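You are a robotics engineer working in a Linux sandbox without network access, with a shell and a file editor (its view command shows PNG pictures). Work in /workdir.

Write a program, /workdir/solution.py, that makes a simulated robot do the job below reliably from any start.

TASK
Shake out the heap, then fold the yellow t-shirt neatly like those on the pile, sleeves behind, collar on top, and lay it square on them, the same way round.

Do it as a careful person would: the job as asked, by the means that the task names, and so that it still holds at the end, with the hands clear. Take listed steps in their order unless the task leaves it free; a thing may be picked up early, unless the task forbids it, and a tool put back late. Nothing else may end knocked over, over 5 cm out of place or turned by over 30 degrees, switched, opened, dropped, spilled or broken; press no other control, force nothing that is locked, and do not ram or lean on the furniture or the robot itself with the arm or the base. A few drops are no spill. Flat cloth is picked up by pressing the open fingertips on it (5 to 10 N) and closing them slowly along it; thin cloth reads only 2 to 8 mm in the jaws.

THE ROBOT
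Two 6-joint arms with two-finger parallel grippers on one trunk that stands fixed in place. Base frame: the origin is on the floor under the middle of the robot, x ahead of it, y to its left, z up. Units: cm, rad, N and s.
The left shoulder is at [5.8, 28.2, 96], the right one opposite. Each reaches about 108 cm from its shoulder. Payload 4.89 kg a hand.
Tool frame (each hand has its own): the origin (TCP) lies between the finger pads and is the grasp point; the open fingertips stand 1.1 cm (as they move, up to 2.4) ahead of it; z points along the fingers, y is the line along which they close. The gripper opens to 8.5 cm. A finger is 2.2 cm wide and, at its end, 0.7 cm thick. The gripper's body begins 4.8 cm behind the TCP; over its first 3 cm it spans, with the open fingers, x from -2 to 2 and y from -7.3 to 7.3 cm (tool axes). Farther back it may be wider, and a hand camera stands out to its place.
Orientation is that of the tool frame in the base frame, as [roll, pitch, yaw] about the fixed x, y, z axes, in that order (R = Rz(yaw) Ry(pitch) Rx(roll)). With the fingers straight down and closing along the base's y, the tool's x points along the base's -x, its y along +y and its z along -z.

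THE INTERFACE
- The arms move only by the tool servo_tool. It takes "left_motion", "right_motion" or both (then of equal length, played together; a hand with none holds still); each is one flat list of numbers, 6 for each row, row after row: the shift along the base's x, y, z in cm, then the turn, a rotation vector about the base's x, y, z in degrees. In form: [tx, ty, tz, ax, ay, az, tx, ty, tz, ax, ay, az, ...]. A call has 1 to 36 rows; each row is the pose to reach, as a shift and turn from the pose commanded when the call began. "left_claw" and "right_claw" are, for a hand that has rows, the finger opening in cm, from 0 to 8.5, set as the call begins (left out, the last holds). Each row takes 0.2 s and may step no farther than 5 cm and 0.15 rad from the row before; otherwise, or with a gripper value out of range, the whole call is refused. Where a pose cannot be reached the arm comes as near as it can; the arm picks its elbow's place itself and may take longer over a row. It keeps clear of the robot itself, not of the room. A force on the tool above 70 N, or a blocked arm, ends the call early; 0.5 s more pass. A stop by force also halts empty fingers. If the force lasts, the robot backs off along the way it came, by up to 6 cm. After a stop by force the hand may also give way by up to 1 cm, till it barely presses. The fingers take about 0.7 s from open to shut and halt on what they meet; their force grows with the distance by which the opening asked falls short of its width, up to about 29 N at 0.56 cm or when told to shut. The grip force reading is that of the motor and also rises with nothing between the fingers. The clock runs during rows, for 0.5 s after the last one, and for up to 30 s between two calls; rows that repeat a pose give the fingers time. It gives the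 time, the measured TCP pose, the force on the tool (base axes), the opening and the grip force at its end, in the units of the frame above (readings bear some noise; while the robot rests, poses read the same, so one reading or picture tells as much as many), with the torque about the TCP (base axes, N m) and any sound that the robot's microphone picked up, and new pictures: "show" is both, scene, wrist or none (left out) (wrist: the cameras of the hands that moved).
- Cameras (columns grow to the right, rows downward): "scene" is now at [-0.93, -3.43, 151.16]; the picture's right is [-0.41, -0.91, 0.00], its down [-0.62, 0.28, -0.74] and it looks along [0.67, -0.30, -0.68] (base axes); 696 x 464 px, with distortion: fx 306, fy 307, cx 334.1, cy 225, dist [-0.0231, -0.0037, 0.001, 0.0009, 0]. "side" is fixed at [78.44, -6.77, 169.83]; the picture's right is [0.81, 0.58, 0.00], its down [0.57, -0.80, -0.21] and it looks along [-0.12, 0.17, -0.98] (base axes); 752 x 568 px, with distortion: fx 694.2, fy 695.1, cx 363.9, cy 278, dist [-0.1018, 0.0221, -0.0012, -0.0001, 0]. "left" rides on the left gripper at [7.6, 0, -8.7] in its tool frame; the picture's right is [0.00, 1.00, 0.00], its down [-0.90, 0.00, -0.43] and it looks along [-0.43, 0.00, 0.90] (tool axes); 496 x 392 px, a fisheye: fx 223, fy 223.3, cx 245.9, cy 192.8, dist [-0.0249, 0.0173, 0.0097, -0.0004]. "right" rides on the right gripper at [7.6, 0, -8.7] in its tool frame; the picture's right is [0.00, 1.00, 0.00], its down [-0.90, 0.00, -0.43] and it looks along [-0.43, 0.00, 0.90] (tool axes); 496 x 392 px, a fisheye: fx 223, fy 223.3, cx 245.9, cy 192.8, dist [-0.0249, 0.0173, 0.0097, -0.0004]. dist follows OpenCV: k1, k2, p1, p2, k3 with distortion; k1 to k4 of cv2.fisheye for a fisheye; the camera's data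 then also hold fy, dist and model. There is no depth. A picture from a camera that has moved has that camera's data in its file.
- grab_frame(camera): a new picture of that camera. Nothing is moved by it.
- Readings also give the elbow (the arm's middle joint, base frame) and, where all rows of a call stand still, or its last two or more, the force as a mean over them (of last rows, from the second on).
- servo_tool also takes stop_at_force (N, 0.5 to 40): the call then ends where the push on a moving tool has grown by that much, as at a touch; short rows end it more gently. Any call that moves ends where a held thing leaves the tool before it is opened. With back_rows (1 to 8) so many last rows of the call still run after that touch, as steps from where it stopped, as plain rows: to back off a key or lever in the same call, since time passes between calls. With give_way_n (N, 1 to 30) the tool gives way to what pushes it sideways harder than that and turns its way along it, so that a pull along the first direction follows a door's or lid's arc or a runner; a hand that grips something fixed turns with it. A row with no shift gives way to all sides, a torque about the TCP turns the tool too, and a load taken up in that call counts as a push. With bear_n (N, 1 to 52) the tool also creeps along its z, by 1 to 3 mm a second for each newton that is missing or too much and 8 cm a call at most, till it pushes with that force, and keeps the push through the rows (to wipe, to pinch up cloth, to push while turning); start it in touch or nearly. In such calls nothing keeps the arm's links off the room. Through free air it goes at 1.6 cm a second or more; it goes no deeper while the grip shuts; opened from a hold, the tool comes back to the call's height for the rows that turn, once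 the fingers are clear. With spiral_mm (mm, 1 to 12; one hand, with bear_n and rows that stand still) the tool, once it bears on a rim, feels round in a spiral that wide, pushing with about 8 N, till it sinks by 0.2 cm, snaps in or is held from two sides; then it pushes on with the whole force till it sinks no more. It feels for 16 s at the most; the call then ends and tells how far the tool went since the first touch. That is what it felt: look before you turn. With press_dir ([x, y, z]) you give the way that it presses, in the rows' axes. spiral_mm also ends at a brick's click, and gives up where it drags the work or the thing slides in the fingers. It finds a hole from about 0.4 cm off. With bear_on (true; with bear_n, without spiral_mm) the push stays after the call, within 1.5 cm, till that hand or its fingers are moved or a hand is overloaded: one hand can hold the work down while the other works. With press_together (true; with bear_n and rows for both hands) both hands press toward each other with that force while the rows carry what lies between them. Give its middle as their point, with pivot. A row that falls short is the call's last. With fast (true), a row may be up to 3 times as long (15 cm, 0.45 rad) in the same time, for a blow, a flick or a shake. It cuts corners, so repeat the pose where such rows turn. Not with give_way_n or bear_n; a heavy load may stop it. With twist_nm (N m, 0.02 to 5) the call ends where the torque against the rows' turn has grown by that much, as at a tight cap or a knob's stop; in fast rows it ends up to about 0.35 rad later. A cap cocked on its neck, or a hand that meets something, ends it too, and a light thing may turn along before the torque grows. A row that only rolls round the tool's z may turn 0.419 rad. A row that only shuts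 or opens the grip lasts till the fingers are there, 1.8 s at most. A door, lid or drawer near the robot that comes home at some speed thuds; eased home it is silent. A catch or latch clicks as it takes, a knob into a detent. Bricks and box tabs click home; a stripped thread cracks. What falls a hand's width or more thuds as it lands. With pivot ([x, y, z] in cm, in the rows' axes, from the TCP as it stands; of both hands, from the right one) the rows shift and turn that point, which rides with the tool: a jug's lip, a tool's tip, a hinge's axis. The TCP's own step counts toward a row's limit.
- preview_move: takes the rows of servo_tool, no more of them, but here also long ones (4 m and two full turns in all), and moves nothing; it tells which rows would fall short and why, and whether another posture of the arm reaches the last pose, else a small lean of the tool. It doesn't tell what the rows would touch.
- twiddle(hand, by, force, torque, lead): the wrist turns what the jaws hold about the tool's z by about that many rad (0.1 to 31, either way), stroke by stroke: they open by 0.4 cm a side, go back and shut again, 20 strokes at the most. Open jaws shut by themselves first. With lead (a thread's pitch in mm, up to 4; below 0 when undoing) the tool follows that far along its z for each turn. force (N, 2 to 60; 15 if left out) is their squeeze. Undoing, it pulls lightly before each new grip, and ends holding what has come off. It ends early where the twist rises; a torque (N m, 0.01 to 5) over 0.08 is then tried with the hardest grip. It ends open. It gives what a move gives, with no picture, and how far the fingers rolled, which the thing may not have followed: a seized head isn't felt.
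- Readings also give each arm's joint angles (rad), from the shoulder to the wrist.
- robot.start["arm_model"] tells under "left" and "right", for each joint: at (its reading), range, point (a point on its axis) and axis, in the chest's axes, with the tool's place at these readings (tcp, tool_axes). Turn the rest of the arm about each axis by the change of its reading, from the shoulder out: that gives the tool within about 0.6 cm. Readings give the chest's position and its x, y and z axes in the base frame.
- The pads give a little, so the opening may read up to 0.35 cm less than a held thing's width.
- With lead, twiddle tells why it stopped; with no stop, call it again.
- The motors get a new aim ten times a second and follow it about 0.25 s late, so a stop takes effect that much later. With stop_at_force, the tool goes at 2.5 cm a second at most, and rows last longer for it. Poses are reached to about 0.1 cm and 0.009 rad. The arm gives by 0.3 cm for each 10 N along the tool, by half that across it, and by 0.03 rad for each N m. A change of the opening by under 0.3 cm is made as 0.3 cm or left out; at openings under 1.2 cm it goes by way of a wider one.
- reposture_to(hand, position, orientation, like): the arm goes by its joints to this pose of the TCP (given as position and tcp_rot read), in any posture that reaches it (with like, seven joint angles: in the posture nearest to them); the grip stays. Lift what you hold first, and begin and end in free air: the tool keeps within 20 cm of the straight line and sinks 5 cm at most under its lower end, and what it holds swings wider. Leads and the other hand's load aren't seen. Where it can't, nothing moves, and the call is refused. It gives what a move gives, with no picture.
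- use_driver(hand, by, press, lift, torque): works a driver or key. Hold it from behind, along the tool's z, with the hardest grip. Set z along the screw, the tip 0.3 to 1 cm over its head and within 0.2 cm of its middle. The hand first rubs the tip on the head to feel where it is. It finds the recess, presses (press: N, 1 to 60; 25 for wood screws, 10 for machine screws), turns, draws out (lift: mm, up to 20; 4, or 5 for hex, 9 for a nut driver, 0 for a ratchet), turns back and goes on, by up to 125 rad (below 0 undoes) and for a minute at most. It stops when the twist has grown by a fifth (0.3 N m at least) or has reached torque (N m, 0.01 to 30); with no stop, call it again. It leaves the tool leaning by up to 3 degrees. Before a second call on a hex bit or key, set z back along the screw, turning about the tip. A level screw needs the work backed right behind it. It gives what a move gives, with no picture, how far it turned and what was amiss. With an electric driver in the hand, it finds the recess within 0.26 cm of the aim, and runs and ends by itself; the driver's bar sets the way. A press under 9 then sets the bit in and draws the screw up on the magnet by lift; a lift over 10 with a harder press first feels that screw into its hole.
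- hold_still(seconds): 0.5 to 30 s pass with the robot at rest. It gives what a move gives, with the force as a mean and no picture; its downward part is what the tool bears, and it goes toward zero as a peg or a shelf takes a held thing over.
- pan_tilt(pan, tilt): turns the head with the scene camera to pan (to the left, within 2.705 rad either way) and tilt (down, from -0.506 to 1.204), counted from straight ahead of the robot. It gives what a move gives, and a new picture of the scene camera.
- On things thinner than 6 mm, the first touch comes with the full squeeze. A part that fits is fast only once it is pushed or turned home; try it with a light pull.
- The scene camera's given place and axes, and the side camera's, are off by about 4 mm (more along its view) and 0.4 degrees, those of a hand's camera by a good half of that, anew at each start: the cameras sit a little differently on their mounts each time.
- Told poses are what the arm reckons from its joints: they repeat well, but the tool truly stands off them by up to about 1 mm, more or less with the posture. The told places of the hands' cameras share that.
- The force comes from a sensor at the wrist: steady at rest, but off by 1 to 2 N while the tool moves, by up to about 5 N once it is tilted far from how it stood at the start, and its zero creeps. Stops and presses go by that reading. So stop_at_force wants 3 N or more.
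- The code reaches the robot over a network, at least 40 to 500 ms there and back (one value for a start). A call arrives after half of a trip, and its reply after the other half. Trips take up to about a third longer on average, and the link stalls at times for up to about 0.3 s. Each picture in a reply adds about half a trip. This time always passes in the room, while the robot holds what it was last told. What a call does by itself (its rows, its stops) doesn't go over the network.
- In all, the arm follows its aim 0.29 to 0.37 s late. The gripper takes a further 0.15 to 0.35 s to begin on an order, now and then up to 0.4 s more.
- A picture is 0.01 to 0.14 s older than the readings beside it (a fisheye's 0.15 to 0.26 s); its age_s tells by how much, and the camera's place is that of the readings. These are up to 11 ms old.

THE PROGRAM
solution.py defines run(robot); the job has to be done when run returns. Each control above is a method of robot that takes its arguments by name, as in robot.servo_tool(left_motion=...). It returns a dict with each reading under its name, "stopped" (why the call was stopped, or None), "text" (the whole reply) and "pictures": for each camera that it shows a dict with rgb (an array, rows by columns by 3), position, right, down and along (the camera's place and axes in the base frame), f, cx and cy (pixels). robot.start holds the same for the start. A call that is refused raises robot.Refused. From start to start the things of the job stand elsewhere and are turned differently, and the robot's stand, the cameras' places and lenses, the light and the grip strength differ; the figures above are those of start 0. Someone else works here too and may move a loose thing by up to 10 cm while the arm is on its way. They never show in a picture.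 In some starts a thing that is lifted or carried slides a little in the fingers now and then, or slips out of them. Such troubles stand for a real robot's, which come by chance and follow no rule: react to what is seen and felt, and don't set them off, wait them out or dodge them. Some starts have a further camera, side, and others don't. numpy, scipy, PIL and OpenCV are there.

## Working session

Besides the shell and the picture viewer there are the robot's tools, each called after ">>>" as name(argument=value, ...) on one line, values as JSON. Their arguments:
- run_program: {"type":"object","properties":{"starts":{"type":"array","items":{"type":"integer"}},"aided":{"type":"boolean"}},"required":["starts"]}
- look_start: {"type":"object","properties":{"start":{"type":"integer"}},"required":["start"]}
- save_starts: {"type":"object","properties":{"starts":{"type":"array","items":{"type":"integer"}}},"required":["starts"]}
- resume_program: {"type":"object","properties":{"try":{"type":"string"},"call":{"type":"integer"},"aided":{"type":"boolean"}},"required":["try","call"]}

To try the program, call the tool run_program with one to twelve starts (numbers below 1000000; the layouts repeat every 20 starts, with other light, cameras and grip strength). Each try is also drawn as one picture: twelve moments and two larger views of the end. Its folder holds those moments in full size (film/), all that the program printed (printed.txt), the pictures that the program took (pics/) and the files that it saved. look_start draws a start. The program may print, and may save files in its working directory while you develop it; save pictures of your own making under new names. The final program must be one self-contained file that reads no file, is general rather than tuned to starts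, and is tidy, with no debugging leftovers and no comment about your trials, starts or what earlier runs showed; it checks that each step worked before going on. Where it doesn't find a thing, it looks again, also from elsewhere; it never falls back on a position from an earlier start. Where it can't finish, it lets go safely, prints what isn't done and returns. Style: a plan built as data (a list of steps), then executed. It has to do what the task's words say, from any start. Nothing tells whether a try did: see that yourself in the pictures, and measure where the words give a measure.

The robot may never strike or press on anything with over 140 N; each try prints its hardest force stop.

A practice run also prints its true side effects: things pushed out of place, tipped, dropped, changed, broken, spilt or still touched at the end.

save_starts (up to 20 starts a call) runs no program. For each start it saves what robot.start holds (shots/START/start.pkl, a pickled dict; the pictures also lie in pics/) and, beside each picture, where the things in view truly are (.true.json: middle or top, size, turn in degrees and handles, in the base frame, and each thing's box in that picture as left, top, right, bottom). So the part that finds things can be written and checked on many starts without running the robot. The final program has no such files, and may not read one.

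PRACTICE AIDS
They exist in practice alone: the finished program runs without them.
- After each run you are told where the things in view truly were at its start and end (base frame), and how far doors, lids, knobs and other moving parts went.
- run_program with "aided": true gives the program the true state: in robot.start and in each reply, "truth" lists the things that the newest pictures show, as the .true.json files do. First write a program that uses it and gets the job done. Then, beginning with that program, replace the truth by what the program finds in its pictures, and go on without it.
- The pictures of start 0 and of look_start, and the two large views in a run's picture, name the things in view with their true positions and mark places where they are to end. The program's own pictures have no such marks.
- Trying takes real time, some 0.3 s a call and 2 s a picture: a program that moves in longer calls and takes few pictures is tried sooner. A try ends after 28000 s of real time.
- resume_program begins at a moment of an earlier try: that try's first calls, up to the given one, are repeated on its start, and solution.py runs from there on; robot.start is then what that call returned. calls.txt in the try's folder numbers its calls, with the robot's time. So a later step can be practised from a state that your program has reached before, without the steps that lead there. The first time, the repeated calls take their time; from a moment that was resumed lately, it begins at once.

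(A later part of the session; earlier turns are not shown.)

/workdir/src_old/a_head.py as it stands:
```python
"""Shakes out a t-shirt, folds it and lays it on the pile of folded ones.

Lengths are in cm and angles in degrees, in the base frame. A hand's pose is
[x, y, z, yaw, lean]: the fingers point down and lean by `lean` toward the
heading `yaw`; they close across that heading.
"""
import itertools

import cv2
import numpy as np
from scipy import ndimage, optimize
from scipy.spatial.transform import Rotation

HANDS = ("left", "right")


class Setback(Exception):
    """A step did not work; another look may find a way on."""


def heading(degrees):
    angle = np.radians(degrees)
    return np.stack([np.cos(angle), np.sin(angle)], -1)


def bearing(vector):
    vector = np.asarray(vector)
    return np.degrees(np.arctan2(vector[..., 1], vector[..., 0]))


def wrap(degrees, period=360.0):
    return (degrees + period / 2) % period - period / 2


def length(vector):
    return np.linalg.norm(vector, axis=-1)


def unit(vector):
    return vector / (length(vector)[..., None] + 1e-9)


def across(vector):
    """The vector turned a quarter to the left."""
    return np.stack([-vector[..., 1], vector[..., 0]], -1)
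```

```bash
cd /workdir; ls; wc -l src/*.py; cat src/a_head.py src/b_arm.py
```

```text
__pycache__
cam.py
dev.py
devres.py
devrun.py
devx.py
exp.py
fake.py
layouts.json
mont.py
pics
plc.py
runs
shots
solution.py
src
src_009
src_old
start0
tab.py
tmp
   88 src/a_head.py
  348 src/b_arm.py
  120 src/c_cam.py
  120 src/d_fit.py
  218 src/e_see.py
  279 src/f_act.py
  264 src/g_job.py
 1437 total
"""Shakes out a t-shirt, folds it and lays it on the pile of folded ones.

The shirt is spread face up, each side is tucked under along a line from hem to
shoulder, and the strip is lifted by its middle, so that the hem falls behind the
chest, and laid on the pile. After each move a hand's camera shows how it lies.

Lengths are in cm and angles in degrees, in the base frame. A hand's pose is
[x, y, z, yaw, tilt x, tilt y]: the fingers point down and close across the
heading `yaw`, and then the whole hand leans so that they point toward `tilt`.
"""
import heapq
import itertools
from contextlib import suppress
from dataclasses import dataclass

import cv2
import numpy as np
from scipy import ndimage, optimize
from scipy.spatial.transform import Rotation

HANDS = ("left", "right")


class Setback(Exception):
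    """A step did not work; another look may find a way on."""


def heading(degrees):
    angle = np.radians(degrees)
    return np.stack([np.cos(angle), np.sin(angle)], -1)


def bearing(vector):
    vector = np.asarray(vector)
    return np.degrees(np.arctan2(vector[..., 1], vector[..., 0]))


def wrap(degrees, period=360.0):
    return (degrees + period / 2) % period - period / 2


def length(vector):
    return np.linalg.norm(vector, axis=-1)


def unit(vector):
    return vector / (length(vector)[..., None] + 1e-9)


def across(vector):
    """The vector turned a quarter to the left."""
    return np.stack([-vector[..., 1], vector[..., 0]], -1)


def lattice(*ranges):
    """All combinations of some values, one in each row."""
    return np.stack(np.meshgrid(*ranges, indexing="ij"), -1).reshape(-1, len(ranges))


def at_height(points, height):
    return np.concatenate([points, np.full(np.shape(points)[:-1] + (1,), height)], -1)


def spaced(polygon, gap, closed=True):
    """Points evenly along a polygon's edges."""
    corners = np.vstack([polygon, polygon[:1]]) if closed else np.asarray(polygon)
    run = np.concatenate([[0], np.cumsum(length(np.diff(corners, axis=0)))])
    marks = np.linspace(0, run[-1], max(int(run[-1] / gap), 3), endpoint=not closed)
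    return np.stack([np.interp(marks, run, corners[:, k]) for k in range(2)], 1)


def box(size):
    return np.array([(-1, -1), (1, -1), (1, 1), (-1, 1)]) * np.asarray(size) / 2


class Frame:
    """Axes on the table: the second runs along a heading, the first to the right of that."""

    def __init__(self, origin, yaw):
        self.origin, self.yaw = np.asarray(origin, float), float(yaw)
        self.axes = np.array([-across(heading(yaw)), heading(yaw)])

    def out(self, points):
        return self.origin + np.asarray(points, float) @ self.axes

    def into(self, points):
        return (points - self.origin) @ self.axes.T


# ---------------------------------------------------------------- the arms

UPPER_ARM, FOREARM, WRIST_LINK, HAND_LENGTH = 42.5, 39.2, 10.0, 24.2
SHOULDER_OFFSET, WRIST_OFFSET = 13.8, 13.3
LEAST_SPAN, LEAST_RADIUS = 14.0, 25.5
LEANS = np.array(sorted(np.arange(-30.0, 86.0, 3.0), key=abs))


def tool_axes(poses):
    way, tilt = heading(poses[..., 3]), poses[..., 4:]
    angle, axis = np.radians(length(tilt))[..., None], at_height(-across(unit(tilt)), 0.0)
    upright = at_height(-way, 0.0), at_height(across(way), 0.0), at_height(0 * way, -1.0)
    return [v * np.cos(angle) + np.cross(axis, v) * np.sin(angle)
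            + axis * (axis * v).sum(-1, keepdims=True) * (1 - np.cos(angle)) for v in upright]


class Arm:
    """Where an arm's links are for a pose of its hand, with the elbow up."""

    def __init__(self, start, hand):
        self.side = 1.0 if hand == "left" else -1.0
        self.base = np.add(start["arm_model"][hand]["point"][0], start["chest position"])

    def azimuth(self, point):
        return bearing(np.asarray(point)[..., :2] - self.base[:2])

    def reach(self, points, height, most_lean):
        """How far inside the arm's reach points at a height are, if the hand may lean outward."""
        lean = np.radians(np.linspace(0, most_lean, 12))
        rise = height - self.base[2] + HAND_LENGTH * np.cos(lean) - WRIST_LINK * np.sin(lean)
        wrist = np.sqrt(np.maximum((UPPER_ARM + FOREARM - 1) ** 2 - rise ** 2, 0)) + WRIST_LINK * np.cos(lean)
        farthest = (np.hypot(wrist, WRIST_OFFSET) + HAND_LENGTH * np.sin(lean)).max()
        radius = length(points - self.base[:2])
        return np.minimum(farthest - radius, radius - LEAST_RADIUS - 2)

    def wrist(self, poses):
        """The wrist's two joints, the arm's plane, and the reach that is left."""
        x, _, z = tool_axes(poses)
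        outer = poses[..., :3] - HAND_LENGTH * z
        radius = np.maximum(length((outer - self.base)[..., :2]), WRIST_OFFSET + 1)
        turn = self.azimuth(outer) + self.side * np.degrees(np.arcsin(WRIST_OFFSET / radius))
        normal = at_height(across(heading(turn)), 0.0)
        link = np.cross(z, normal)
        bend = length(link)
        link = unit(link)
        inner = outer - WRIST_LINK * link
        span = length(inner + self.side * WRIST_OFFSET * normal - self.base)
        spare = np.minimum.reduce([
            UPPER_ARM + FOREARM - 0.8 - span, span - LEAST_SPAN, radius - LEAST_RADIUS, 40 * (bend - 0.5),
            150 * ((x * -link).sum(-1) + 0.96), 88 - length(poses[..., 4:])])
        return outer, inner, normal, spare

    def least_lean(self, poses, spare=1.0):
        """The poses, leaning as much more, outward or inward, as it takes to reach them."""
        poses = np.array(poses, float)
        flat = poses.reshape(-1, 6)
        short = self.wrist(flat)[3] < spare
        trials = np.repeat(flat[short, None], len(LEANS), 1)
        trials[..., 4:] += LEANS[:, None] * heading(self.azimuth(trials))
        flat[short] = trials[np.arange(len(trials)), np.argmax(np.minimum(self.wrist(trials)[3], spare), 1)]
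        return poses

    def balls(self, poses):
        """Spheres that cover the arm: their centres and radii."""
        x, y, z = tool_axes(poses)
        outer, inner, normal, _ = self.wrist(poses)
        inward = -self.side * normal
        hinge = inner - WRIST_OFFSET * inward
        span = np.minimum(length(hinge - self.base), UPPER_ARM + FOREARM)[..., None]
        way = unit(hinge - self.base)
        along = (span ** 2 + UPPER_ARM ** 2 - FOREARM ** 2) / (2 * span)
        rise = np.sqrt(np.maximum(UPPER_ARM ** 2 - along ** 2, 0))
        elbow = self.base + along * way + rise * np.cross(way, normal)
        shoulder, knee = self.base + SHOULDER_OFFSET * inward, elbow + SHOULDER_OFFSET * inward
        tcp = poses[..., :3]
        parts = [(shoulder + (knee - shoulder) * k / 7, {0: 8.8, 7: 7.4}.get(k, 7.2)) for k in range(8)]
        parts += [(self.base + 0 * tcp, 9.0), (knee + 2 * inward, 6.2), (elbow + 6 * inward, 6.2)]
        parts += [(elbow + (hinge - elbow) * k / 7, 6.2 if k == 0 else 4.6) for k in range(8)]
        parts += [(hinge - 2 * inward, 4.5), ((hinge + inner) / 2, 4.3),
                  (inner + 0.2 * (inner - outer), 4.6), ((inner + outer) / 2, 4.3)]
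        parts += [(tcp - back * z, 4.6) for back in (26, 20, 15)] + [(tcp - 10 * z, 3.9)]
        parts += [(tcp - 15 * z - 4 * x, 2.6), (tcp - 9.8 * z + 8.1 * x, 3.2)]
        parts += [(tcp - 6.5 * z + side * 4.2 * y, 2.4) for side in (1, -1)]
        parts += [(tcp - 1.0 * z + side * 1.5 * y, 1.3) for side in (1, -1)]
        return np.stack([p for p, _ in parts], -2), np.array([r for _, r in parts])


@dataclass
class Room:
    """The table, the wall behind it, the pile on its board and whatever else lies about."""
    height: float
    front: float
    back: float
    right: float
    left: float
    board: Frame
    board_size: np.ndarray
    pile_top: float
    clutter: np.ndarray

    def off_pile(self, points):
        out = abs(self.board.into(points[..., :2])) - self.board_size / 2
        return length(np.maximum(out, 0)) + np.minimum(out.max(-1), 0)

    def off_things(self, points):
        gaps = [length(points - thing) - 3.0 for thing in self.clutter]
        return np.minimum.reduce([self.off_pile(points), *gaps])

    def inside(self, points):
        x, y = points[..., 0], points[..., 1]
        return np.minimum.reduce([x - self.front, self.back - x, y - self.right, self.left - y])

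    def clearance(self, centres, radii):
        above, beside = centres[..., 2] - self.pile_top, self.off_pile(centres)
        pile = np.where(beside > 0, np.hypot(beside, np.maximum(above, 0)), above)
        gaps = np.minimum.reduce([centres[..., 2] - self.height, self.back - 2 - centres[..., 0], pile])
        return (gaps - radii).min(-1)


def by_hand(keys):
    return {hand: [key[hand] for key in keys] for hand in keys[0]}


class Body:
    """Both arms: builds paths, checks them and plays them on the robot."""

    def __init__(self, robot):
        self.robot, self.state = robot, robot.start
        self.arms = {hand: Arm(robot.start, hand) for hand in HANDS}
        self.room = None

    def call(self, name, **arguments):
        try:
            reply = getattr(self.robot, name)(**arguments)
        except self.robot.Refused as refusal:
            raise Setback(f"the robot refused: {refusal}") from None
        if "left_position" in reply:
            self.state = reply
        return reply

    def turn(self, hand):
        return Rotation.from_euler("xyz", self.state[hand + "_tcp_rot"])

    def pose(self, hand):
        _, y, z = self.turn(hand).as_matrix().T
        place = self.state[hand + "_position"]
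        tilt = np.degrees(np.arccos(np.clip(-z[2], -1, 1))) * unit(z[:2])
        y = Rotation.from_rotvec([*across(tilt), 0], degrees=True).apply(y)
        azimuth = self.arms[hand].azimuth(place)
        return np.array([*place, azimuth + wrap(bearing(y) - 90 - azimuth), *tilt])

    def poses(self, hands=HANDS):
        return {hand: self.pose(hand) for hand in hands}

    def width(self, hand):
        return self.state[hand + "_width"]

    def options(self, hand, point, yaw, stiff, level):
        """The best poses at a point that are in reach and clear of the room, and their costs.

        `stiff` is how many degrees of lean one degree off the yaw is worth. With `level`
        both fingertips stay at the same height."""
        arm = self.arms[hand]
        if level:
            twist, lean = lattice(np.arange(-90, 91, 7.5), np.arange(-25, 46, 5.0)).T
            tilt = lean[:, None] * heading(yaw + twist)
        else:
            twist, lean, way = lattice(np.arange(-90, 91, 30.0), np.arange(0, 86, 6.0), np.arange(0, 360, 30.0)).T
            twist, lean, way = (values[(lean > 0) | (way == 0)] for values in (twist, lean, way))
            tilt = lean[:, None] * heading(arm.azimuth(point) + way)
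        trials = np.column_stack([np.tile(point, (len(tilt), 1)), yaw + twist, tilt])
        reach = arm.wrist(trials)[3] - 1e3 * (abs(trials[:, 3] - arm.azimuth(point)) > 165)
        cost = stiff * abs(twist) + abs(lean) + 25 * np.maximum(1.0 - reach, 0) + 1e3 * (reach < 0)
        order = np.argsort(cost)[:48]
        trials, cost = trials[order], cost[order]
        if self.room is not None:
            gaps = self.room.clearance(*arm.balls(trials))
            cost += (gaps < 0) * (500 - 50 * gaps)
        order = np.argsort(cost)
        return trials[order], cost[order]

    def stances(self, points, yaws, stiff=2.0, level=False):
        """The best poses for one or both hands that keep the arms off each other."""
        choices = {hand: self.options(hand, point, yaws[hand], stiff, level) for hand, point in points.items()}
        poses = {hand: trials[0] for hand, (trials, _) in choices.items()}
        if len(poses) == 1 or self.apart(poses["left"], poses["right"]) > 0.5:
            return poses
        (lefts, left_cost), (rights, right_cost) = choices["left"], choices["right"]
        gaps = self.apart(lefts[:, None], rights[None])
        cost = left_cost[:, None] + right_cost + 60 * np.maximum(0.5 - gaps, 0)
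        i, j = np.unravel_index(cost.argmin(), cost.shape)
        return {"left": lefts[i], "right": rights[j]}

    def apart(self, left, right):
        """The room that poses of the two hands leave between the arms."""
        (a, a_radii), (b, b_radii) = self.arms["left"].balls(left), self.arms["right"].balls(right)
        square = (a * a).sum(-1)[..., None] + (b * b).sum(-1)[..., None, :] - 2 * a @ np.swapaxes(b, -1, -2)
        return (np.sqrt(np.maximum(square, 0)) - a_radii[:, None] - b_radii).min((-2, -1)) - 2.5

    def route(self, keys, begin=None, step=4.7, swing=7.8):
        """Rows through key poses (a list for each hand), at most a step apart."""
        begin = begin or self.poses()
        hands = list(keys)
        knots = np.stack([np.array([begin[hand], *keys[hand]], float) for hand in hands], 1)
        shares = np.linspace(0, 1, 9)[1:, None, None]
        fine = np.concatenate([knots[:1]] + [a + (b - a) * shares for a, b in zip(knots, knots[1:])])
        for i, hand in enumerate(hands):
            fine[1:-1, i] = self.arms[hand].least_lean(fine[1:-1, i], 0.3)
        change = np.diff(fine, axis=0)
        turned = abs(change[..., 3]) + length(change[..., 4:])
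        need = np.maximum(length(change[..., :3]) / step, turned / swing).max(1).reshape(-1, 8) + 1e-6
        need *= (np.ceil(need.sum(1) - 0.02).clip(1) / need.sum(1))[:, None]
        clock = np.concatenate([[0], np.cumsum(need)])
        ticks = np.arange(1, round(clock[-1]) + 1)
        return {hand: np.stack([np.interp(ticks, clock, fine[:, i, k]) for k in range(6)], 1)
                for i, hand in enumerate(hands)}

    def margin(self, rows, begin=None, caution=0.0):
        """The least room that is left along the rows: below zero they cannot be played."""
        begin = begin or self.poses()
        gaps = [0.7 * (self.apart(*(rows.get(hand, begin[hand][None]) for hand in HANDS)).min() - caution)]
        for hand, poses in rows.items():
            gaps.append(self.arms[hand].wrist(poses)[3].min())
            if self.room is not None:
                gaps.append(self.room.clearance(*self.arms[hand].balls(poses)).min())
        return min(gaps)

    def course_margin(self, keys):
        """The margin along key poses from the first on, with a hand that has none parked."""
        begin = {**{hand: self.parked(hand) for hand in HANDS}, **keys[0]}
        return self.margin(self.route(by_hand(keys), begin, step=7.0, swing=15.0), begin)

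    def play(self, rows, show=None, **options):
        count = len(next(iter(rows.values())))
        for first in range(0, count, 36):
            for hand, poses in rows.items():
                poses = poses[first:first + 36]
                turns = Rotation.from_matrix(np.stack(tool_axes(poses), -1)) * self.turn(hand).inv()
                shifts = poses[:, :3] - self.state[hand + "_position"]
                options[hand + "_motion"] = np.hstack([shifts, turns.as_rotvec(degrees=True)]).ravel().tolist()
            if show and first + 36 >= count:
                options["show"] = show
            reply = self.call("servo_tool", **options)
            if reply["stopped"]:
                break
            if any(length(self.pose(hand)[:3] - poses[:first + 36][-1, :3]) > 2.0 for hand, poses in rows.items()):
                raise Setback("a move fell short")
        return reply

    def go(self, keys, step=4.7, claw=None, rest=0, **options):
        """Moves through key poses (each for one or both hands); a setback if the hands don't arrive."""
        rows = self.route(by_hand(keys), step=step)
        rows = {hand: np.vstack([poses] + [poses[-1]] * rest) for hand, poses in rows.items()}
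        if claw is not None:
            options.update({hand + "_claw": claw for hand in rows})
        reply = self.play(rows, **options)
        if reply["stopped"]:
            raise Setback("a move was stopped: " + reply["stopped"])
        return reply

    def nudge(self, hands, shift=(0.0, 0.0), rows=1, claw=None, **options):
        """Shifts hands a little along the table, or holds them still."""
        for hand in hands:
            options[hand + "_motion"] = [float(value) for k in range(1, rows + 1)
                                         for value in (*np.multiply(shift, k / rows), 0, 0, 0, 0)]
            if claw is not None:
                options[hand + "_claw"] = claw
        return self.call("servo_tool", **options)

    def above(self, poses, rise):
        return {hand: self.arms[hand].least_lean(pose + [0, 0, rise, 0, 0, 0]) for hand, pose in poses.items()}

    def parked(self, hand):
        yaw = 35.0 if hand == "left" else -5.0
        return np.array([*(self.arms[hand].base[:2] + 52 * heading(yaw)), 108.0, yaw, 0.0, 0.0])

    def stations(self, hand, begin, goal):
        """Where an empty hand may pass: over its start, over its goal, and at places to its own side."""
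        arm, floor = self.arms[hand], self.room.height + 14 if self.room is not None else 0.0
        ends = [np.array([*pose[:2], max(pose[2], floor), *pose[3:]]) for pose in (begin, goal)]
        asides = [[*(pose[:2] + 20 * arm.side * across(heading(arm.azimuth(pose)))), pose[2] + 8, pose[3], 0, 0]
                  for pose in ends]
        return arm.least_lean([*ends, self.parked(hand), *asides])

    def way_to(self, goals, caution):
        """Key poses that take both hands to their goals by the shortest clear way."""
        begin = self.poses()
        stations = [self.stations(hand, begin[hand], goals[hand]) for hand in HANDS]
        rows = [np.maximum(length(gaps[..., :3]) / 4.7, length(gaps[..., 3:]) / 7.8)
                for gaps in (poses[:, None] - poses for poses in stations)]

        def key(node):
            return {hand: poses[k] for hand, poses, k in zip(HANDS, stations, node)}

        def time(a, b):
            return 1 + max(rows[0][a[0], b[0]], rows[1][a[1], b[1]])

        def squeeze_between(a, b):
            margin = self.margin(self.route(by_hand([key(b)]), key(a)), key(a), caution)
            given = [self.margin({}, key(end), caution) for end in {a, b} & {(0, 0), goal}]
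            return max(min([0.0, *given]) - margin - 0.2, 0)

        nodes, goal = set(itertools.product(range(len(stations[0])), repeat=2)), (1, 1)
        queue = [(0.0, 0.0, [(0, 0)], 0.0)]
        while True:
            guess, cost, path, squeeze = heapq.heappop(queue)
            if path[-1] not in nodes:
                continue
            if squeeze < 0:
                squeeze = squeeze_between(*path[-2:])
                heapq.heappush(queue, (guess + 60 * squeeze, cost + 60 * squeeze, path, squeeze))
            elif squeeze > 1.5 + caution:
                raise Setback("there is no clear way for the arms")
            elif path[-1] == goal:
                break
            else:
                nodes.remove(path[-1])
                for node in nodes:
                    reached = cost + time(path[-1], node)
                    heapq.heappush(queue, (reached + time(node, goal) - (node == goal), reached, path + [node], -1.0))
        keys = [begin]
        for poses in (*map(key, path), goals):
            if max(abs(poses[hand] - keys[-1][hand]).max() for hand in HANDS) > 0.3:
                keys.append(poses)
        return keys[1:] or [goals]

    def part(self):
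        """Moves the arms a little off each other."""
        shifts = np.pad(lattice([-6, 0, 6], [-6, 0, 6], [1.5, 5]), ((0, 0), (0, 3)))
        trials, cramped = [], []
        for hand, arm in self.arms.items():
            trials.append(arm.least_lean(self.pose(hand) + shifts))
            gaps = [arm.wrist(trials[-1])[3]] + [room.clearance(*arm.balls(trials[-1])) for room in [self.room] if room]
            cramped.append(-np.min(gaps, 0).clip(None, 0))
        merit = self.apart(trials[0][:, None], trials[1][None]) - 20 * np.add.outer(*cramped)
        best = np.unravel_index(merit.argmax(), merit.shape)
        with suppress(Setback):
            self.go([{hand: poses[k] for hand, poses, k in zip(HANDS, trials, best)}])

    def transit(self, goals, **options):
        """Takes the hands to their goals, by a wider way if the first is blocked; one that has no goal parks."""
        goals = {hand: goals.get(hand, self.parked(hand)) for hand in HANDS}
        for caution in (0.0, 3.0):
            with suppress(Setback):
                return self.go(self.way_to(goals, caution), **options)
            self.part()
        raise Setback("there is no clear way for the arms")
```

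```bash
cd /workdir; cat src/f_act.py
```

```text
# ---------------------------------------------------------------- handling cloth

PRESS = 7.0      # N on the open fingertips
HOLDING = 0.12   # the least opening with cloth in the fingers
STACK = 0.52     # the least opening with all layers of a folded strip in them
TIPS = 2.8       # how high the TCP is when the fingertips touch


@dataclass
class Move:
    """Pinching the cloth, lifting it and laying it down so that it takes the shape of a model."""
    points: np.ndarray        # where to pinch
    closings: list            # the headings along which the fingers close
    marks: np.ndarray         # the same points in the model
    outline: np.ndarray       # the model's outline
    course: list              # the hands' way down: how far back over the cloth, and how high
    carry: float = 0.0        # the height at which it hangs free; none if part of it stays on the table
    sequel: object = None     # how awkward the next move is, given a map from the model to the table
    target: Frame = None      # where the model is to lie, if that is not left free
    level: float = 0.0        # how high above the table the cloth lies
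    opening: float = 4.0
    stacked: bool = False     # whether the layers under the top one must be in the fingers too
    slide: tuple = (0.0, 0.0)  # shift of the hands while they close
    stretch: float = 0.0      # how much wider than the marks the hands go: till taut, if the cloth hangs free
    shake: bool = False
    pace: float = 3.3         # cm a row while laying
    cost: float = 0.0


@dataclass
class Way:
    """How a move is made: the pinches, and where the hands end, with the cloth to one side of their line."""
    pinches: dict
    centre: np.ndarray
    angle: float
    side: float
    span: float
    place: Frame


class Hands:
    """Plans and makes moves."""

    def __init__(self, body, eyes):
        self.body, self.eyes, self.room = body, eyes, body.room
        self.touches = []

    def strain(self, hand, points, height, most_lean):
        """The cost of taking a hand to points: a little for leaning, much for being out of reach."""
        reach = [self.body.arms[hand].reach(points, self.room.height + TIPS + height, lean) for lean in (0, most_lean)]
        wall = points[..., 0] - self.room.back + 7
        return 8 / (height + 10) * (1 - reach[0]).clip(0) + 10 * (np.maximum(1 - reach[1], wall)).clip(0)

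    def crossing(self, left, right):
        """The cost of one hand being ahead of the other."""
        natural = 90 + sum(arm.azimuth((left + right) / 2) for arm in self.body.arms.values()) / 2
        turned = abs(wrap(bearing(left - right) - natural))
        return 0.05 * (turned - 40).clip(0) + 0.5 * (turned - 105).clip(0)

    def effort(self, left, right, either_way=False):
        """How awkward it is to pinch at two points."""
        cost = self.strain("left", left, 0, 42) + self.strain("right", right, 0, 42) + self.crossing(left, right)
        return np.minimum(cost, self.effort(right, left)) if either_way else cost

    def places(self, move, marks):
        """Where the hands can end a move: cost, their centre, and the heading from the right to the left one."""
        room, middle = self.room, np.mean(list(marks.values()), 0)
        along = bearing(marks["left"] - marks["right"]) if len(marks) == 2 else 0.0
        if move.target is not None:
            return [(0.0, move.target.out(middle), 90 + wrap(move.target.yaw + along - 180))]
        centres = lattice(np.arange(room.front + 2, room.back - 5, 2.0), np.arange(room.right + 2, room.left, 2.0))
        centres = centres[np.min([self.strain(hand, centres, 0, 60) for hand in marks], 0) < 40]
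        grid = Grid([room.back - 40, room.right + 70], 130, 1)
        things, edges = room.off_things(grid.points), room.inside(grid.points)
        rim, side = spaced(move.outline, 3.5), self.side(move, marks)
        outline = np.vstack([rim, (rim[::4] + rim.mean(0)) / 2])
        found = []
        for angle in np.arange(-22.5, 203, 7.5) if len(marks) == 2 else np.arange(-180, 180, 10.0):
            turn = Frame([0, 0], angle - along + 90)
            ends = {hand: centres + turn.out(mark - middle) for hand, mark in marks.items()}
            back, height = move.course[0]
            cost = sum(self.strain(hand, end, 2, 60) + self.strain(hand, end + back * side * across(heading(angle)),
                                                                    height, 80) for hand, end in ends.items())
            cost += self.crossing(ends["left"], ends["right"]) if len(marks) == 2 else 0.0
            best = np.argsort(cost)[:700]
            cost, spots = cost[best], centres[best]
            cells = grid.cells(spots[:, None] + turn.out(outline - middle)).round().astype(int).clip(0, grid.size - 1)
            gap, over = things[cells[..., 0], cells[..., 1]].min(1), (2 - edges[cells[..., 0], cells[..., 1]]).clip(0)
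            cost += 0.3 * (8 - gap).clip(0) + 8 * (3.5 - gap).clip(0) + 8 * over.mean(1) + 0.8 * over.max(1)
            if move.sequel:
                cost += move.sequel(lambda point: spots + turn.out(point - middle))
            found += [(cost[k], spots[k], angle) for k in np.argsort(cost)[[0, 6]]]
        return sorted(found, key=lambda place: place[0])[:8]

    @staticmethod
    def side(move, marks):
        """To which side of the hands' line the cloth trails."""
        line = marks["left"] - marks["right"] if len(marks) == 2 else heading(0.0)
        return np.sign(across(line) @ (np.mean(move.outline, 0) - np.mean(list(marks.values()), 0)))

    def pinches(self, points, yaws, level):
        """Poses whose fingertips touch points, and what they cost in lean and twist."""
        body, height = self.body, self.room.height + level + TIPS + 0.1
        poses = body.stances({hand: [*point, height] for hand, point in points.items()}, yaws, 1.2, level=True)
        for pose in poses.values():
            pose[:2] -= 1.6 * np.sin(np.radians(length(pose[4:]))) * unit(pose[4:])
        cost = sum(0.12 * abs(pose[3] - yaws[hand]) + 0.06 * length(pose[4:]) for hand, pose in poses.items())
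        return poses, cost + 20 * max(-body.course_margin([body.above(poses, 9), poses]), 0)

    def grasps(self, move):
        """Which hand can take which point and how it is turned: marks, poses and cost."""
        count = len(move.points)
        for hands in itertools.permutations(HANDS, count):
            points = dict(zip(hands, move.points))
            if sum(self.strain(hand, point, 0, 48) for hand, point in points.items()) > 60:
                continue
            azimuths = {hand: self.body.arms[hand].azimuth(point) for hand, point in points.items()}
            choices = []
            for flips in itertools.product((90, -90), repeat=count):
                yaws = {hand: azimuths[hand] + wrap(closing + flip - azimuths[hand])
                        for hand, closing, flip in zip(hands, move.closings, flips)}
                poses, cost = self.pinches(points, yaws, move.level)
                if cost < 40:
                    choices.append((poses, cost))
            if choices:
                yield dict(zip(hands, np.asarray(move.marks, float))), choices

    @staticmethod
    def line(poses):
        """The centre of the hands and the heading from the right one to the left."""
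        places = [pose[:2] for pose in poses.values()]
        if len(poses) == 1:
            return places[0], next(iter(poses.values()))[3]
        return np.mean(places, 0), 90 + wrap(bearing(poses["left"][:2] - poses["right"][:2]) - 90)

    def holding(self, way, centre, angle, height, span):
        """The poses of the hands that hold the cloth, each turned with their line as far as it can."""
        turn = angle - self.line(way.pinches)[1]
        points = {hand: [*(centre + self.body.arms[hand].side * span / 2 * heading(angle)),
                         self.room.height + TIPS + height] for hand in way.pinches}
        yaws = {hand: pose[3] + turn for hand, pose in way.pinches.items()}
        return self.body.stances(points, yaws, 0.4 if height > 15 else 0.9)

    def lifting(self, move, way):
        """Key poses from the pinch to where the cloth hangs free, over the place that it is to take."""
        if not move.carry:
            return []
        centre, angle = self.line(way.pinches)
        span = 2 * length(next(iter(way.pinches.values()))[:2] - centre)
        back = move.course[0][0] * (0.6 if move.shake or move.stretch else 1.0)
        shift = way.centre + back * way.side * across(heading(way.angle)) - centre
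        first = next((share for share in (0.0, 0.25, 0.5) if all(self.body.arms[hand].reach(
            pose[:2] + share * shift, pose[2] + move.carry, 50) > 0 for hand, pose in way.pinches.items())), 0.7)
        stages = [(0.1 * first, 0.0, move.level + 7.0), (first, 0.0, 0.9 * move.carry)]
        stages += [(first + (1 - first) * share, share, move.carry)
                   for share in np.linspace(0, 1, int(abs(way.angle - angle) / 25) + 2)[1:]]
        return [self.holding(way, centre + moved * shift, angle + turned * (way.angle - angle), height, span)
                for moved, turned, height in stages]

    def laying(self, move, way):
        trail = way.side * across(heading(way.angle))
        return [self.holding(way, way.centre + back * trail, way.angle, height, way.span) for back, height in move.course]

    def plan(self, moves):
        """The easiest of some moves and the way to make it, or None if the arms can make none."""
        options = []
        for move in moves:
            for marks, choices in self.grasps(move):
                pair = len(marks) == 2
                middle, side = np.mean(list(marks.values()), 0), self.side(move, marks)
                line = marks["left"] - marks["right"] if pair else np.zeros(2)
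                for (cost, centre, angle), (poses, strain) in itertools.product(self.places(move, marks), choices):
                    turn = angle - self.line(poses)[1]
                    for hand, pose in poses.items():
                        arm = self.body.arms[hand]
                        roll = max(abs(pose[3] - arm.azimuth(pose)), abs(pose[3] + turn - arm.azimuth(centre)))
                        strain += 0.01 * roll + 0.15 * max(roll - 130, 0)
                    place = Frame([0, 0], angle - bearing(line) + 90)
                    way = Way(poses, centre, angle, side, length(line), Frame(centre - place.out(middle), place.yaw))
                    options.append((move.cost + cost + strain + 0.015 * abs(turn), move, way))
        best = None
        for cost, move, way in sorted(options, key=lambda option: option[0])[:14]:
            if best is not None and cost > best[0] - 1:
                break
            keys = [way.pinches, *self.lifting(move, way), *self.laying(move, way)]
            margin = self.body.course_margin([*keys, self.body.above(keys[-1], 9.0)])
            cost += 25 * max(-margin, 0)
            if margin > -1.2 and (best is None or cost < best[0]):
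                best = cost, move, way
        return best and best[1:]

    def pinch(self, move, poses, force):
        """From just above, presses the open fingertips on the cloth and closes them along it."""
        body, room = self.body, self.room
        bias = np.mean([body.state[hand + "_ft_force"][2] for hand in poses])
        press = dict(bear_n=float(np.clip(force + bias, 3, 12)), press_dir=[0, 0, -1])
        known = self.touches and not move.level
        body.go([body.above(poses, 0.0 if known else 1.4)], step=3.2)
        body.nudge(poses, rows=2 if known else 8, **press)
        body.nudge(poses, move.slide if any(move.slide) else 0.3 * heading(move.closings[0]), rows=6, claw=0.0, **press)
        pressing = [hand for hand in poses if body.state[hand + "_ft_force"][2] - bias > 3]
        self.touches += [body.pose(hand)[2] - TIPS for hand in pressing]
        if self.touches:
            room.pile_top += min(self.touches) - room.height
            room.height = min(self.touches)

    def bite_deeper(self, move, poses):
        """Lifted a little, the pinched cloth draws the layers under it into a ridge; the fingers take that anew."""
        body = self.body
        for bite, rise in enumerate((3.0, 1.7)):
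            body.go([body.above(poses, rise)], step=1.5)
            if bite and min(body.width(hand) for hand in poses) > STACK:
                return
            body.nudge(poses, claw=move.opening - 0.5)
            self.pinch(move, poses, PRESS - 2)

    def held(self):
        return [hand for hand in HANDS if HOLDING < self.body.width(hand) < 2.0]

    def check_grip(self, hands):
        if set(hands) - set(self.held()):
            raise Setback("the cloth is not in the fingers")

    def pull_taut(self, most):
        """Moves the hands apart till the cloth between them is taut; gives the distance to keep."""
        body = self.body
        poses = body.poses()
        line = poses["left"][:2] - poses["right"][:2]
        shift = max(most - length(line), 1.0) / 2 * np.array([*unit(line), 0, 0, 0, 0])
        keys = {hand: [body.arms[hand].least_lean(pose + body.arms[hand].side * shift)] for hand, pose in poses.items()}
        body.play(body.route(keys, step=max(length(shift) / 35, 0.45)), stop_at_force=3.5)
        return length(body.pose("left")[:2] - body.pose("right")[:2]) - 1.0

    def shake(self, hands):
        poses = self.body.poses(hands)
        centre, angle = self.line(poses)
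        way = across(heading(angle)) if len(poses) == 2 else unit(centre)
        swing = np.array([*(-6.0 * np.sign(way @ centre) * way), -3.5, 0, 0, 0])
        beats = np.array([1, 2, 1, 0, 1, 2, 1, 0, 1, 0, 0])[:, None]
        for size in (1.0, 0.5):
            rows = {hand: pose + size * beats * swing for hand, pose in poses.items()}
            if self.body.margin(rows) > -0.5:
                self.body.play(rows, fast=True)
                return

    def let_go(self, hands, opening):
        if hands:
            self.body.nudge(hands, claw=opening)
            with suppress(Setback):
                self.body.go([self.body.above(self.body.poses(hands), 9.0)])

    def lay(self, move, way):
        keys = self.laying(move, way)
        if move.carry:
            self.body.go(keys[:1], step=1.3 * move.pace, rest=2)
            self.check_grip(way.pinches)
        self.body.go(keys[bool(move.carry):], step=move.pace)
        self.let_go(way.pinches, move.opening)

    def make(self, shirt, move, way):
        """Makes a move, checking on the way that the cloth is where it was seen and is in the fingers."""
        body, hands = self.body, list(way.pinches)
        body.transit(body.above(way.pinches, 9.0), claw=move.opening, rest=1, show="wrist")
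        if shirt and not all(self.eyes.still_there(shirt, hand, pose[:2]) for hand, pose in way.pinches.items()):
            raise Setback("the shirt has been moved")
        self.pinch(move, way.pinches, PRESS)
        if move.stacked:
            self.bite_deeper(move, way.pinches)
        self.check_grip(hands)
        if move.carry:
            body.go(self.lifting(move, way), step=1.35 * move.pace)
            self.check_grip(hands)
        if move.stretch:
            way.span = self.pull_taut(way.span + move.stretch) if move.carry else way.span + move.stretch
        if move.shake:
            self.shake(hands)
            self.check_grip(hands)
        self.lay(move, way)
```

```bash
cd /workdir; cat src/g_job.py
```

```text
# ---------------------------------------------------------------- the job

FOLD = np.array([10.4, 9.5])   # how far from the middle the strip's edges are to lie, at the hem and at the collar
ROLL = 0.4                     # how far beyond the pinched line a fold comes to lie
HAND_GAP = 12.6                # between the hands that lift the strip
CONE = np.array([(0, -2), (9, 20), (8, 44), (-9, 44), (-10, 20)])
MOST_MOVES = 40


def trailing(run, drop):
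    """The course that lays out cloth which hangs down by `drop` over a distance `run`."""
    return [(run, drop + 1), (run - 3, run - 1), (5, 5.2), (0, 1.2)]


def folding_effort(hands, place):
    """How awkward tucking the sides and lifting the strip are, with the shirt at a place."""
    tucks = [hands.effort(place(np.array([side * 9, 43])), place(np.array([side * 10, 2])), True) for side in SIDES]
    return tucks, hands.effort(place(np.array([-8, 23])), place(np.array([8, 23])))


def draping(hands, point, closing, **details):
    """One hand lifts the shirt, shakes it and drapes it at full length."""
    def sequel(place):
        return hands.effort(place(np.array([0, 41])), place(np.zeros(2)))

    return Move(np.array([point]), [closing], np.zeros((1, 2)), CONE, trailing(48, 50), 56.0, sequel,
                shake=True, pace=3.5, **details)


def take_back(job):
    """A shirt that has come to lie badly on the pile is taken off it, each time by another spot."""
    room = job.room
    spot = np.roll([(6, 5), (0, -6), (-6, 5)], job.tried[0], 0)[0]
    return [draping(job.hands, room.board.out(spot), room.board.yaw + turn, level=room.pile_top - room.height + 0.8)
            for turn in (0, 90)]


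def shake_out(job, shirt):
    """One hand takes an end that sticks out of the heap."""
    tips = shirt.tips() + [(corner, -20.0) for corner in shirt.corners()]
    ranked = sorted(tips, key=lambda tip: 0.5 * tip[0][0] - min(tip[1], 2.5))
    ranked = [tip for tip, _ in ranked if job.room.off_pile(tip) > 2.5]
    first = job.missed % max(len(ranked), 1)
    return [draping(job.hands, tip + 1.7 * unit(shirt.centre - tip), bearing(shirt.centre - tip) + 90, cost=40.0 * rank)
            for rank, tip in enumerate((ranked[first:] + ranked[:first])[:3])]


def spread(job, shirt):
    """Both hands take the ends of the draped shirt, or two corners of a half open one."""
    first, second, third = shirt.corners()
    if length(first - second) < 33:
        return []

    def sequel(place):
        return 0.7 * job.hands.effort(place(np.array([-16, 1])), place(np.array([16, 1])))

    def holding(ends, marks, outline, run, drop, stretch, cost):
        points, inwards = zip(*(shirt.inset(end, 1.8) for end in ends))
        return Move(np.array(points), np.add(inwards, 90), np.array(marks), outline, trailing(run, drop), drop + 8,
                    sequel, stretch=stretch, shake=True, cost=cost)

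    if shirt.area < 800 and job.tried[1] == job.missed:
        ends = sorted([first, second], key=lambda end: -(end - shirt.centre) @ across(shirt.centre))
        outline = mirrored([(17.6, 0), (17.6, 28), (27, 31), (27, 36)])
        return [holding(ends, [(-25, 34), (25, 34)], outline, run, 34, 5, 34 - run) for run in (34, 29)]
    outline = mirrored([(20, -2), (22, 36)])
    return [holding(ends[::order], [(-17, 34), (17, 34)], outline, 36, 42, 18, 0)
            for ends in ([first, third], [second, third]) if length(ends[0] - ends[1]) > 15 for order in (1, -1)]


def lay_flat(job, shirt):
    """Both hands take the corners of the hem, shake the shirt and lay it face up."""
    if shirt.skirt is None:
        return []
    across_it, up = shirt.skirt.into(shirt.outline).T
    face = -1 if shirt.print is None and up.max() > 41 else 1
    points = np.array([shirt.inset(shirt.outline[np.argmax(side * across_it - 1.1 * up)], 2.4)[0] for side in SIDES])
    marks = np.array([(face * side * 15.8, 1.7) for side in SIDES])
    outline = mirrored([(17.6, 0), (17.6, 26), (22, 34), (14, 44), (6, 48)])

    def sequel(place):
        tucks, lift = folding_effort(job.hands, place)
        return np.minimum(*tucks) + 0.3 * lift

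    return [Move(points, [bearing(points[0] - points[1]) + 90] * 2, marks, outline, trailing(run, 45), 52, sequel,
                 stretch=7, shake=True, cost=45 - run) for run in (45, 39)]


def tucked(shirt, side):
    """Whether a side of a flat shirt is folded under along a straight line at the right place."""
    line, bulge = shirt.edge(side)
    return bulge < 1.3 and (abs(line - FOLD) < [3.3, 2.1]).all()


def fold_line(shirt, side, edge):
    """Where to pinch, near hem and shoulder, for a side's edge to lie at distances from the middle."""
    spots = []
    for end, level in enumerate((2.4, shirt.size - 4.6)):
        present = side * shirt.extent(shirt.front, level, 0)[int(side > 0)][0]
        aside = side * min(edge[end] - ROLL, present - 1.0)
        spots.append((aside, shirt.extent(shirt.front, aside, 1)[end][0] + (2.2, -2.4)[end]))
    spots = np.array(spots)
    return spots if spots[0, 1] < 6.5 and spots[1, 1] > shirt.size - 8 and min(side * spots[:, 0]) > 6.5 else None


def tuck_first_side(job, shirt):
    """Lifted along the fold and laid down again, the shirt drags that side and its sleeve under itself."""
    if shirt.front is None or (shirt.skirt_miss > 0.7 and min(shirt.edge(side)[1] for side in SIDES) > 1.3):
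        return []
    moves = []
    for side in SIDES:
        marks = fold_line(shirt, side, FOLD)
        if marks is None:
            continue

        def sequel(place, side=side):
            tucks, lift = folding_effort(job.hands, place)
            return tucks[SIDES.index(-side)] + 1.3 * lift

        outline = np.array([(11, 0), (10, 46), (6, 48), (-6, 48), (-22, 39), (-22, 29), (-17.6, 27), (-17.6, 0)])
        course = [(29, 35), (24, 22), (14, 9), (10, 4.5), (5, 3.2), (0, 1.0)]
        moves.append(Move(shirt.front.out(marks), [shirt.front.yaw + 90] * 2, marks, outline * [side, 1], course, 42.0,
                          sequel, opening=4.8, stretch=5.5, pace=2.6, cost=8.0 * (shirt.edge(side)[1] < 1.3)))
    return moves


def tuck_second_side(job, shirt):
    """The other fold is lifted just enough for its side to swing under."""
    moves = []
    for side in SIDES if shirt.front else ():
        edge = FOLD - [0.8, 0.3] * (shirt.edge(-side)[0] - FOLD)
        line, bulge = shirt.edge(side)
        spots = fold_line(shirt, side, edge)
        if tucked(shirt, -side) and (line - edge).max() + bulge > 2.0 and spots is not None:
            outline = mirrored([(FOLD[0], 0), (FOLD[1], SHIRT_LENGTH)])
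            course = [(4.0, 6), (14.8, 15.0), (12.0, 8.7), (9.0, 4.5), (4.3, 3.2), (0, 1.0)]
            moves.append(Move(shirt.front.out(spots), [shirt.front.yaw + 90] * 2, spots - [1.1 * side, 0], outline,
                              course, target=shirt.front, opening=3.8, slide=tuple(-1.7 * side * shirt.front.axes[0]),
                              stretch=2.0, pace=2.2))
    return moves


def fold_onto_pile(job, shirt):
    """Lifted by its middle, the strip folds in half; it is trailed onto the pile with the chest up."""
    if not (shirt.front and all(tucked(shirt, side) for side in SIDES)):
        return []
    left, right = (shirt.edge(side)[0] for side in (-1, 1))
    if abs(left + right - 2 * FOLD).max() > 2.6 or abs(left - right)[1] > 3.0:
        return []
    top = job.model = job.eyes.view_pile(-0.6)
    middle = (top.low + top.high) / 2
    turned = top.mark is not None and top.mark[1] > middle[1]
    pile = Frame(job.room.board.out(middle), job.room.board.yaw + 180 * turned)
    hem, collar = shirt.front.out(np.column_stack([(right - left) / 2, [0, shirt.size]]))
    strip = Frame(hem + (shirt.size / 2 - 0.8) * unit(collar - hem), bearing(collar - hem))
    marks = np.array([(-HAND_GAP / 2, 0), (HAND_GAP / 2, 0)])
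    rise = job.room.pile_top - job.room.height
    course = [(back, height + rise) for back, height in ((25, 24), (22.5, 19.5), (13, 12), (4.5, 4.8), (0, 1.9))]
    return [Move(strip.out(marks), [strip.yaw] * 2, marks, box([20, 24]) + [0, 9], course, 25 + rise,
                 target=Frame(pile.out([0, -8.8]), pile.yaw), opening=5.0, stacked=True, pace=2.3)]


@dataclass
class Step:
    name: str
    moves: object   # the moves that would do this step; none if the shirt is not ready for it
    tries: int      # how often it is tried before the job goes back to an earlier step


PLAN = [
    Step("shake out the heap", shake_out, MOST_MOVES),
    Step("spread the shirt", spread, 5),
    Step("lay it flat, face up", lay_flat, 3),
    Step("fold one side and its sleeve behind", tuck_first_side, 3),
    Step("fold the other side behind", tuck_second_side, 2),
    Step("fold it in half onto the pile", fold_onto_pile, 3),
]


class Job:
    """Works through the plan: after each move a look at the shirt tells which step it is ready for."""

    def __init__(self, robot):
        self.body = Body(robot)
        self.eyes = Eyes(self.body)
        self.room = self.hands = self.model = None
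        self.tried = [0] * len(PLAN)
        self.reached = self.missed = 0
        self.shaken = False

    def begin(self):
        """Finds the table, the pile and the heap."""
        sights = self.eyes.find_room()
        self.room, self.hands = self.body.room, Hands(self.body, self.eyes)
        found = [(sight.grid, self.eyes.cloth_in(sight)) for sight in sights]
        middles = [grid.points[mask].mean(0) for grid, mask in found if mask is not None]
        return (np.median(middles, 0) if middles else self.room.board.origin + [30, 0]) + box([32, 32])

    def choose(self, shirt):
        """The latest step of the plan that the shirt is ready for and that the arms can do."""
        for number, step in reversed(list(enumerate(PLAN if shirt and self.shaken else PLAN[:1]))):
            if self.tried[number] < step.tries:
                choice = self.hands.plan(step.moves(self, shirt) if shirt else take_back(self))
                if choice:
                    return number, *choice
        raise Setback("the shirt is out of reach")

    def recover(self):
        """After a setback the hands let go; cloth that still hangs from one is draped on the table first."""
        body, hands, outline = self.body, self.hands, None
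        hanging = [hand for hand in hands.held() if body.pose(hand)[2] > self.room.height + 12][:1]
        hands.let_go([hand for hand in HANDS if hand not in hanging and body.width(hand) < 6.0], 4.0)
        for hand in hanging:
            pose = body.pose(hand)
            move = draping(hands, pose[:2], pose[3] + 90)
            _, centre, angle = hands.places(move, {hand: move.marks[0]})[0]
            way = Way({hand: pose}, centre, angle, 1.0, 0.0, Frame(centre, angle + 90))
            outline = way.place.out(move.outline)
            try:
                body.transit(hands.lifting(move, way)[-1])
                hands.lay(move, way)
            except Setback:
                hands.let_go([hand], 4.0)
        return outline

    def lies_well(self):
        """Whether the shirt lies square within the pile's edges, with its print where theirs is."""
        model, top = self.model, self.eyes.view_pile(1.2)
        beyond = np.array([model.low - top.low, top.high - model.high])
        if top.mark is None or (model.mark is not None and length(top.mark - model.mark) > 4.0):
            return False
        return beyond.max() < 2.5 and beyond.sum(0).max() < 3.2 and top.fill > 0.85

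    def work(self):
        outline = self.begin()
        for _ in range(MOST_MOVES):
            try:
                shirt = self.eyes.find_shirt(outline)
                outline = spaced(shirt.outline, 6.0) if shirt else outline
                self.reached, move, way = self.choose(shirt)
                self.tried[self.reached:] = [self.tried[self.reached] + 1] + [0] * (len(PLAN) - self.reached - 1)
                self.hands.make(shirt, move, way)
                self.shaken, self.missed, outline = True, 0, way.place.out(move.outline)
                if self.reached == len(PLAN) - 1 and self.lies_well():
                    return True
            except Setback as setback:
                print(f"{PLAN[self.reached].name}: {setback}")
                self.missed += 1
                draped = self.recover()
                outline = outline if draped is None else draped
                if self.missed > 5:
                    break
        return False


def run(robot):
    job = Job(robot)
    try:
        if job.work():
            return
    except Setback as setback:
        print(setback)
    print("Not done:", "; ".join(step.name for step in PLAN[job.reached:]))
```

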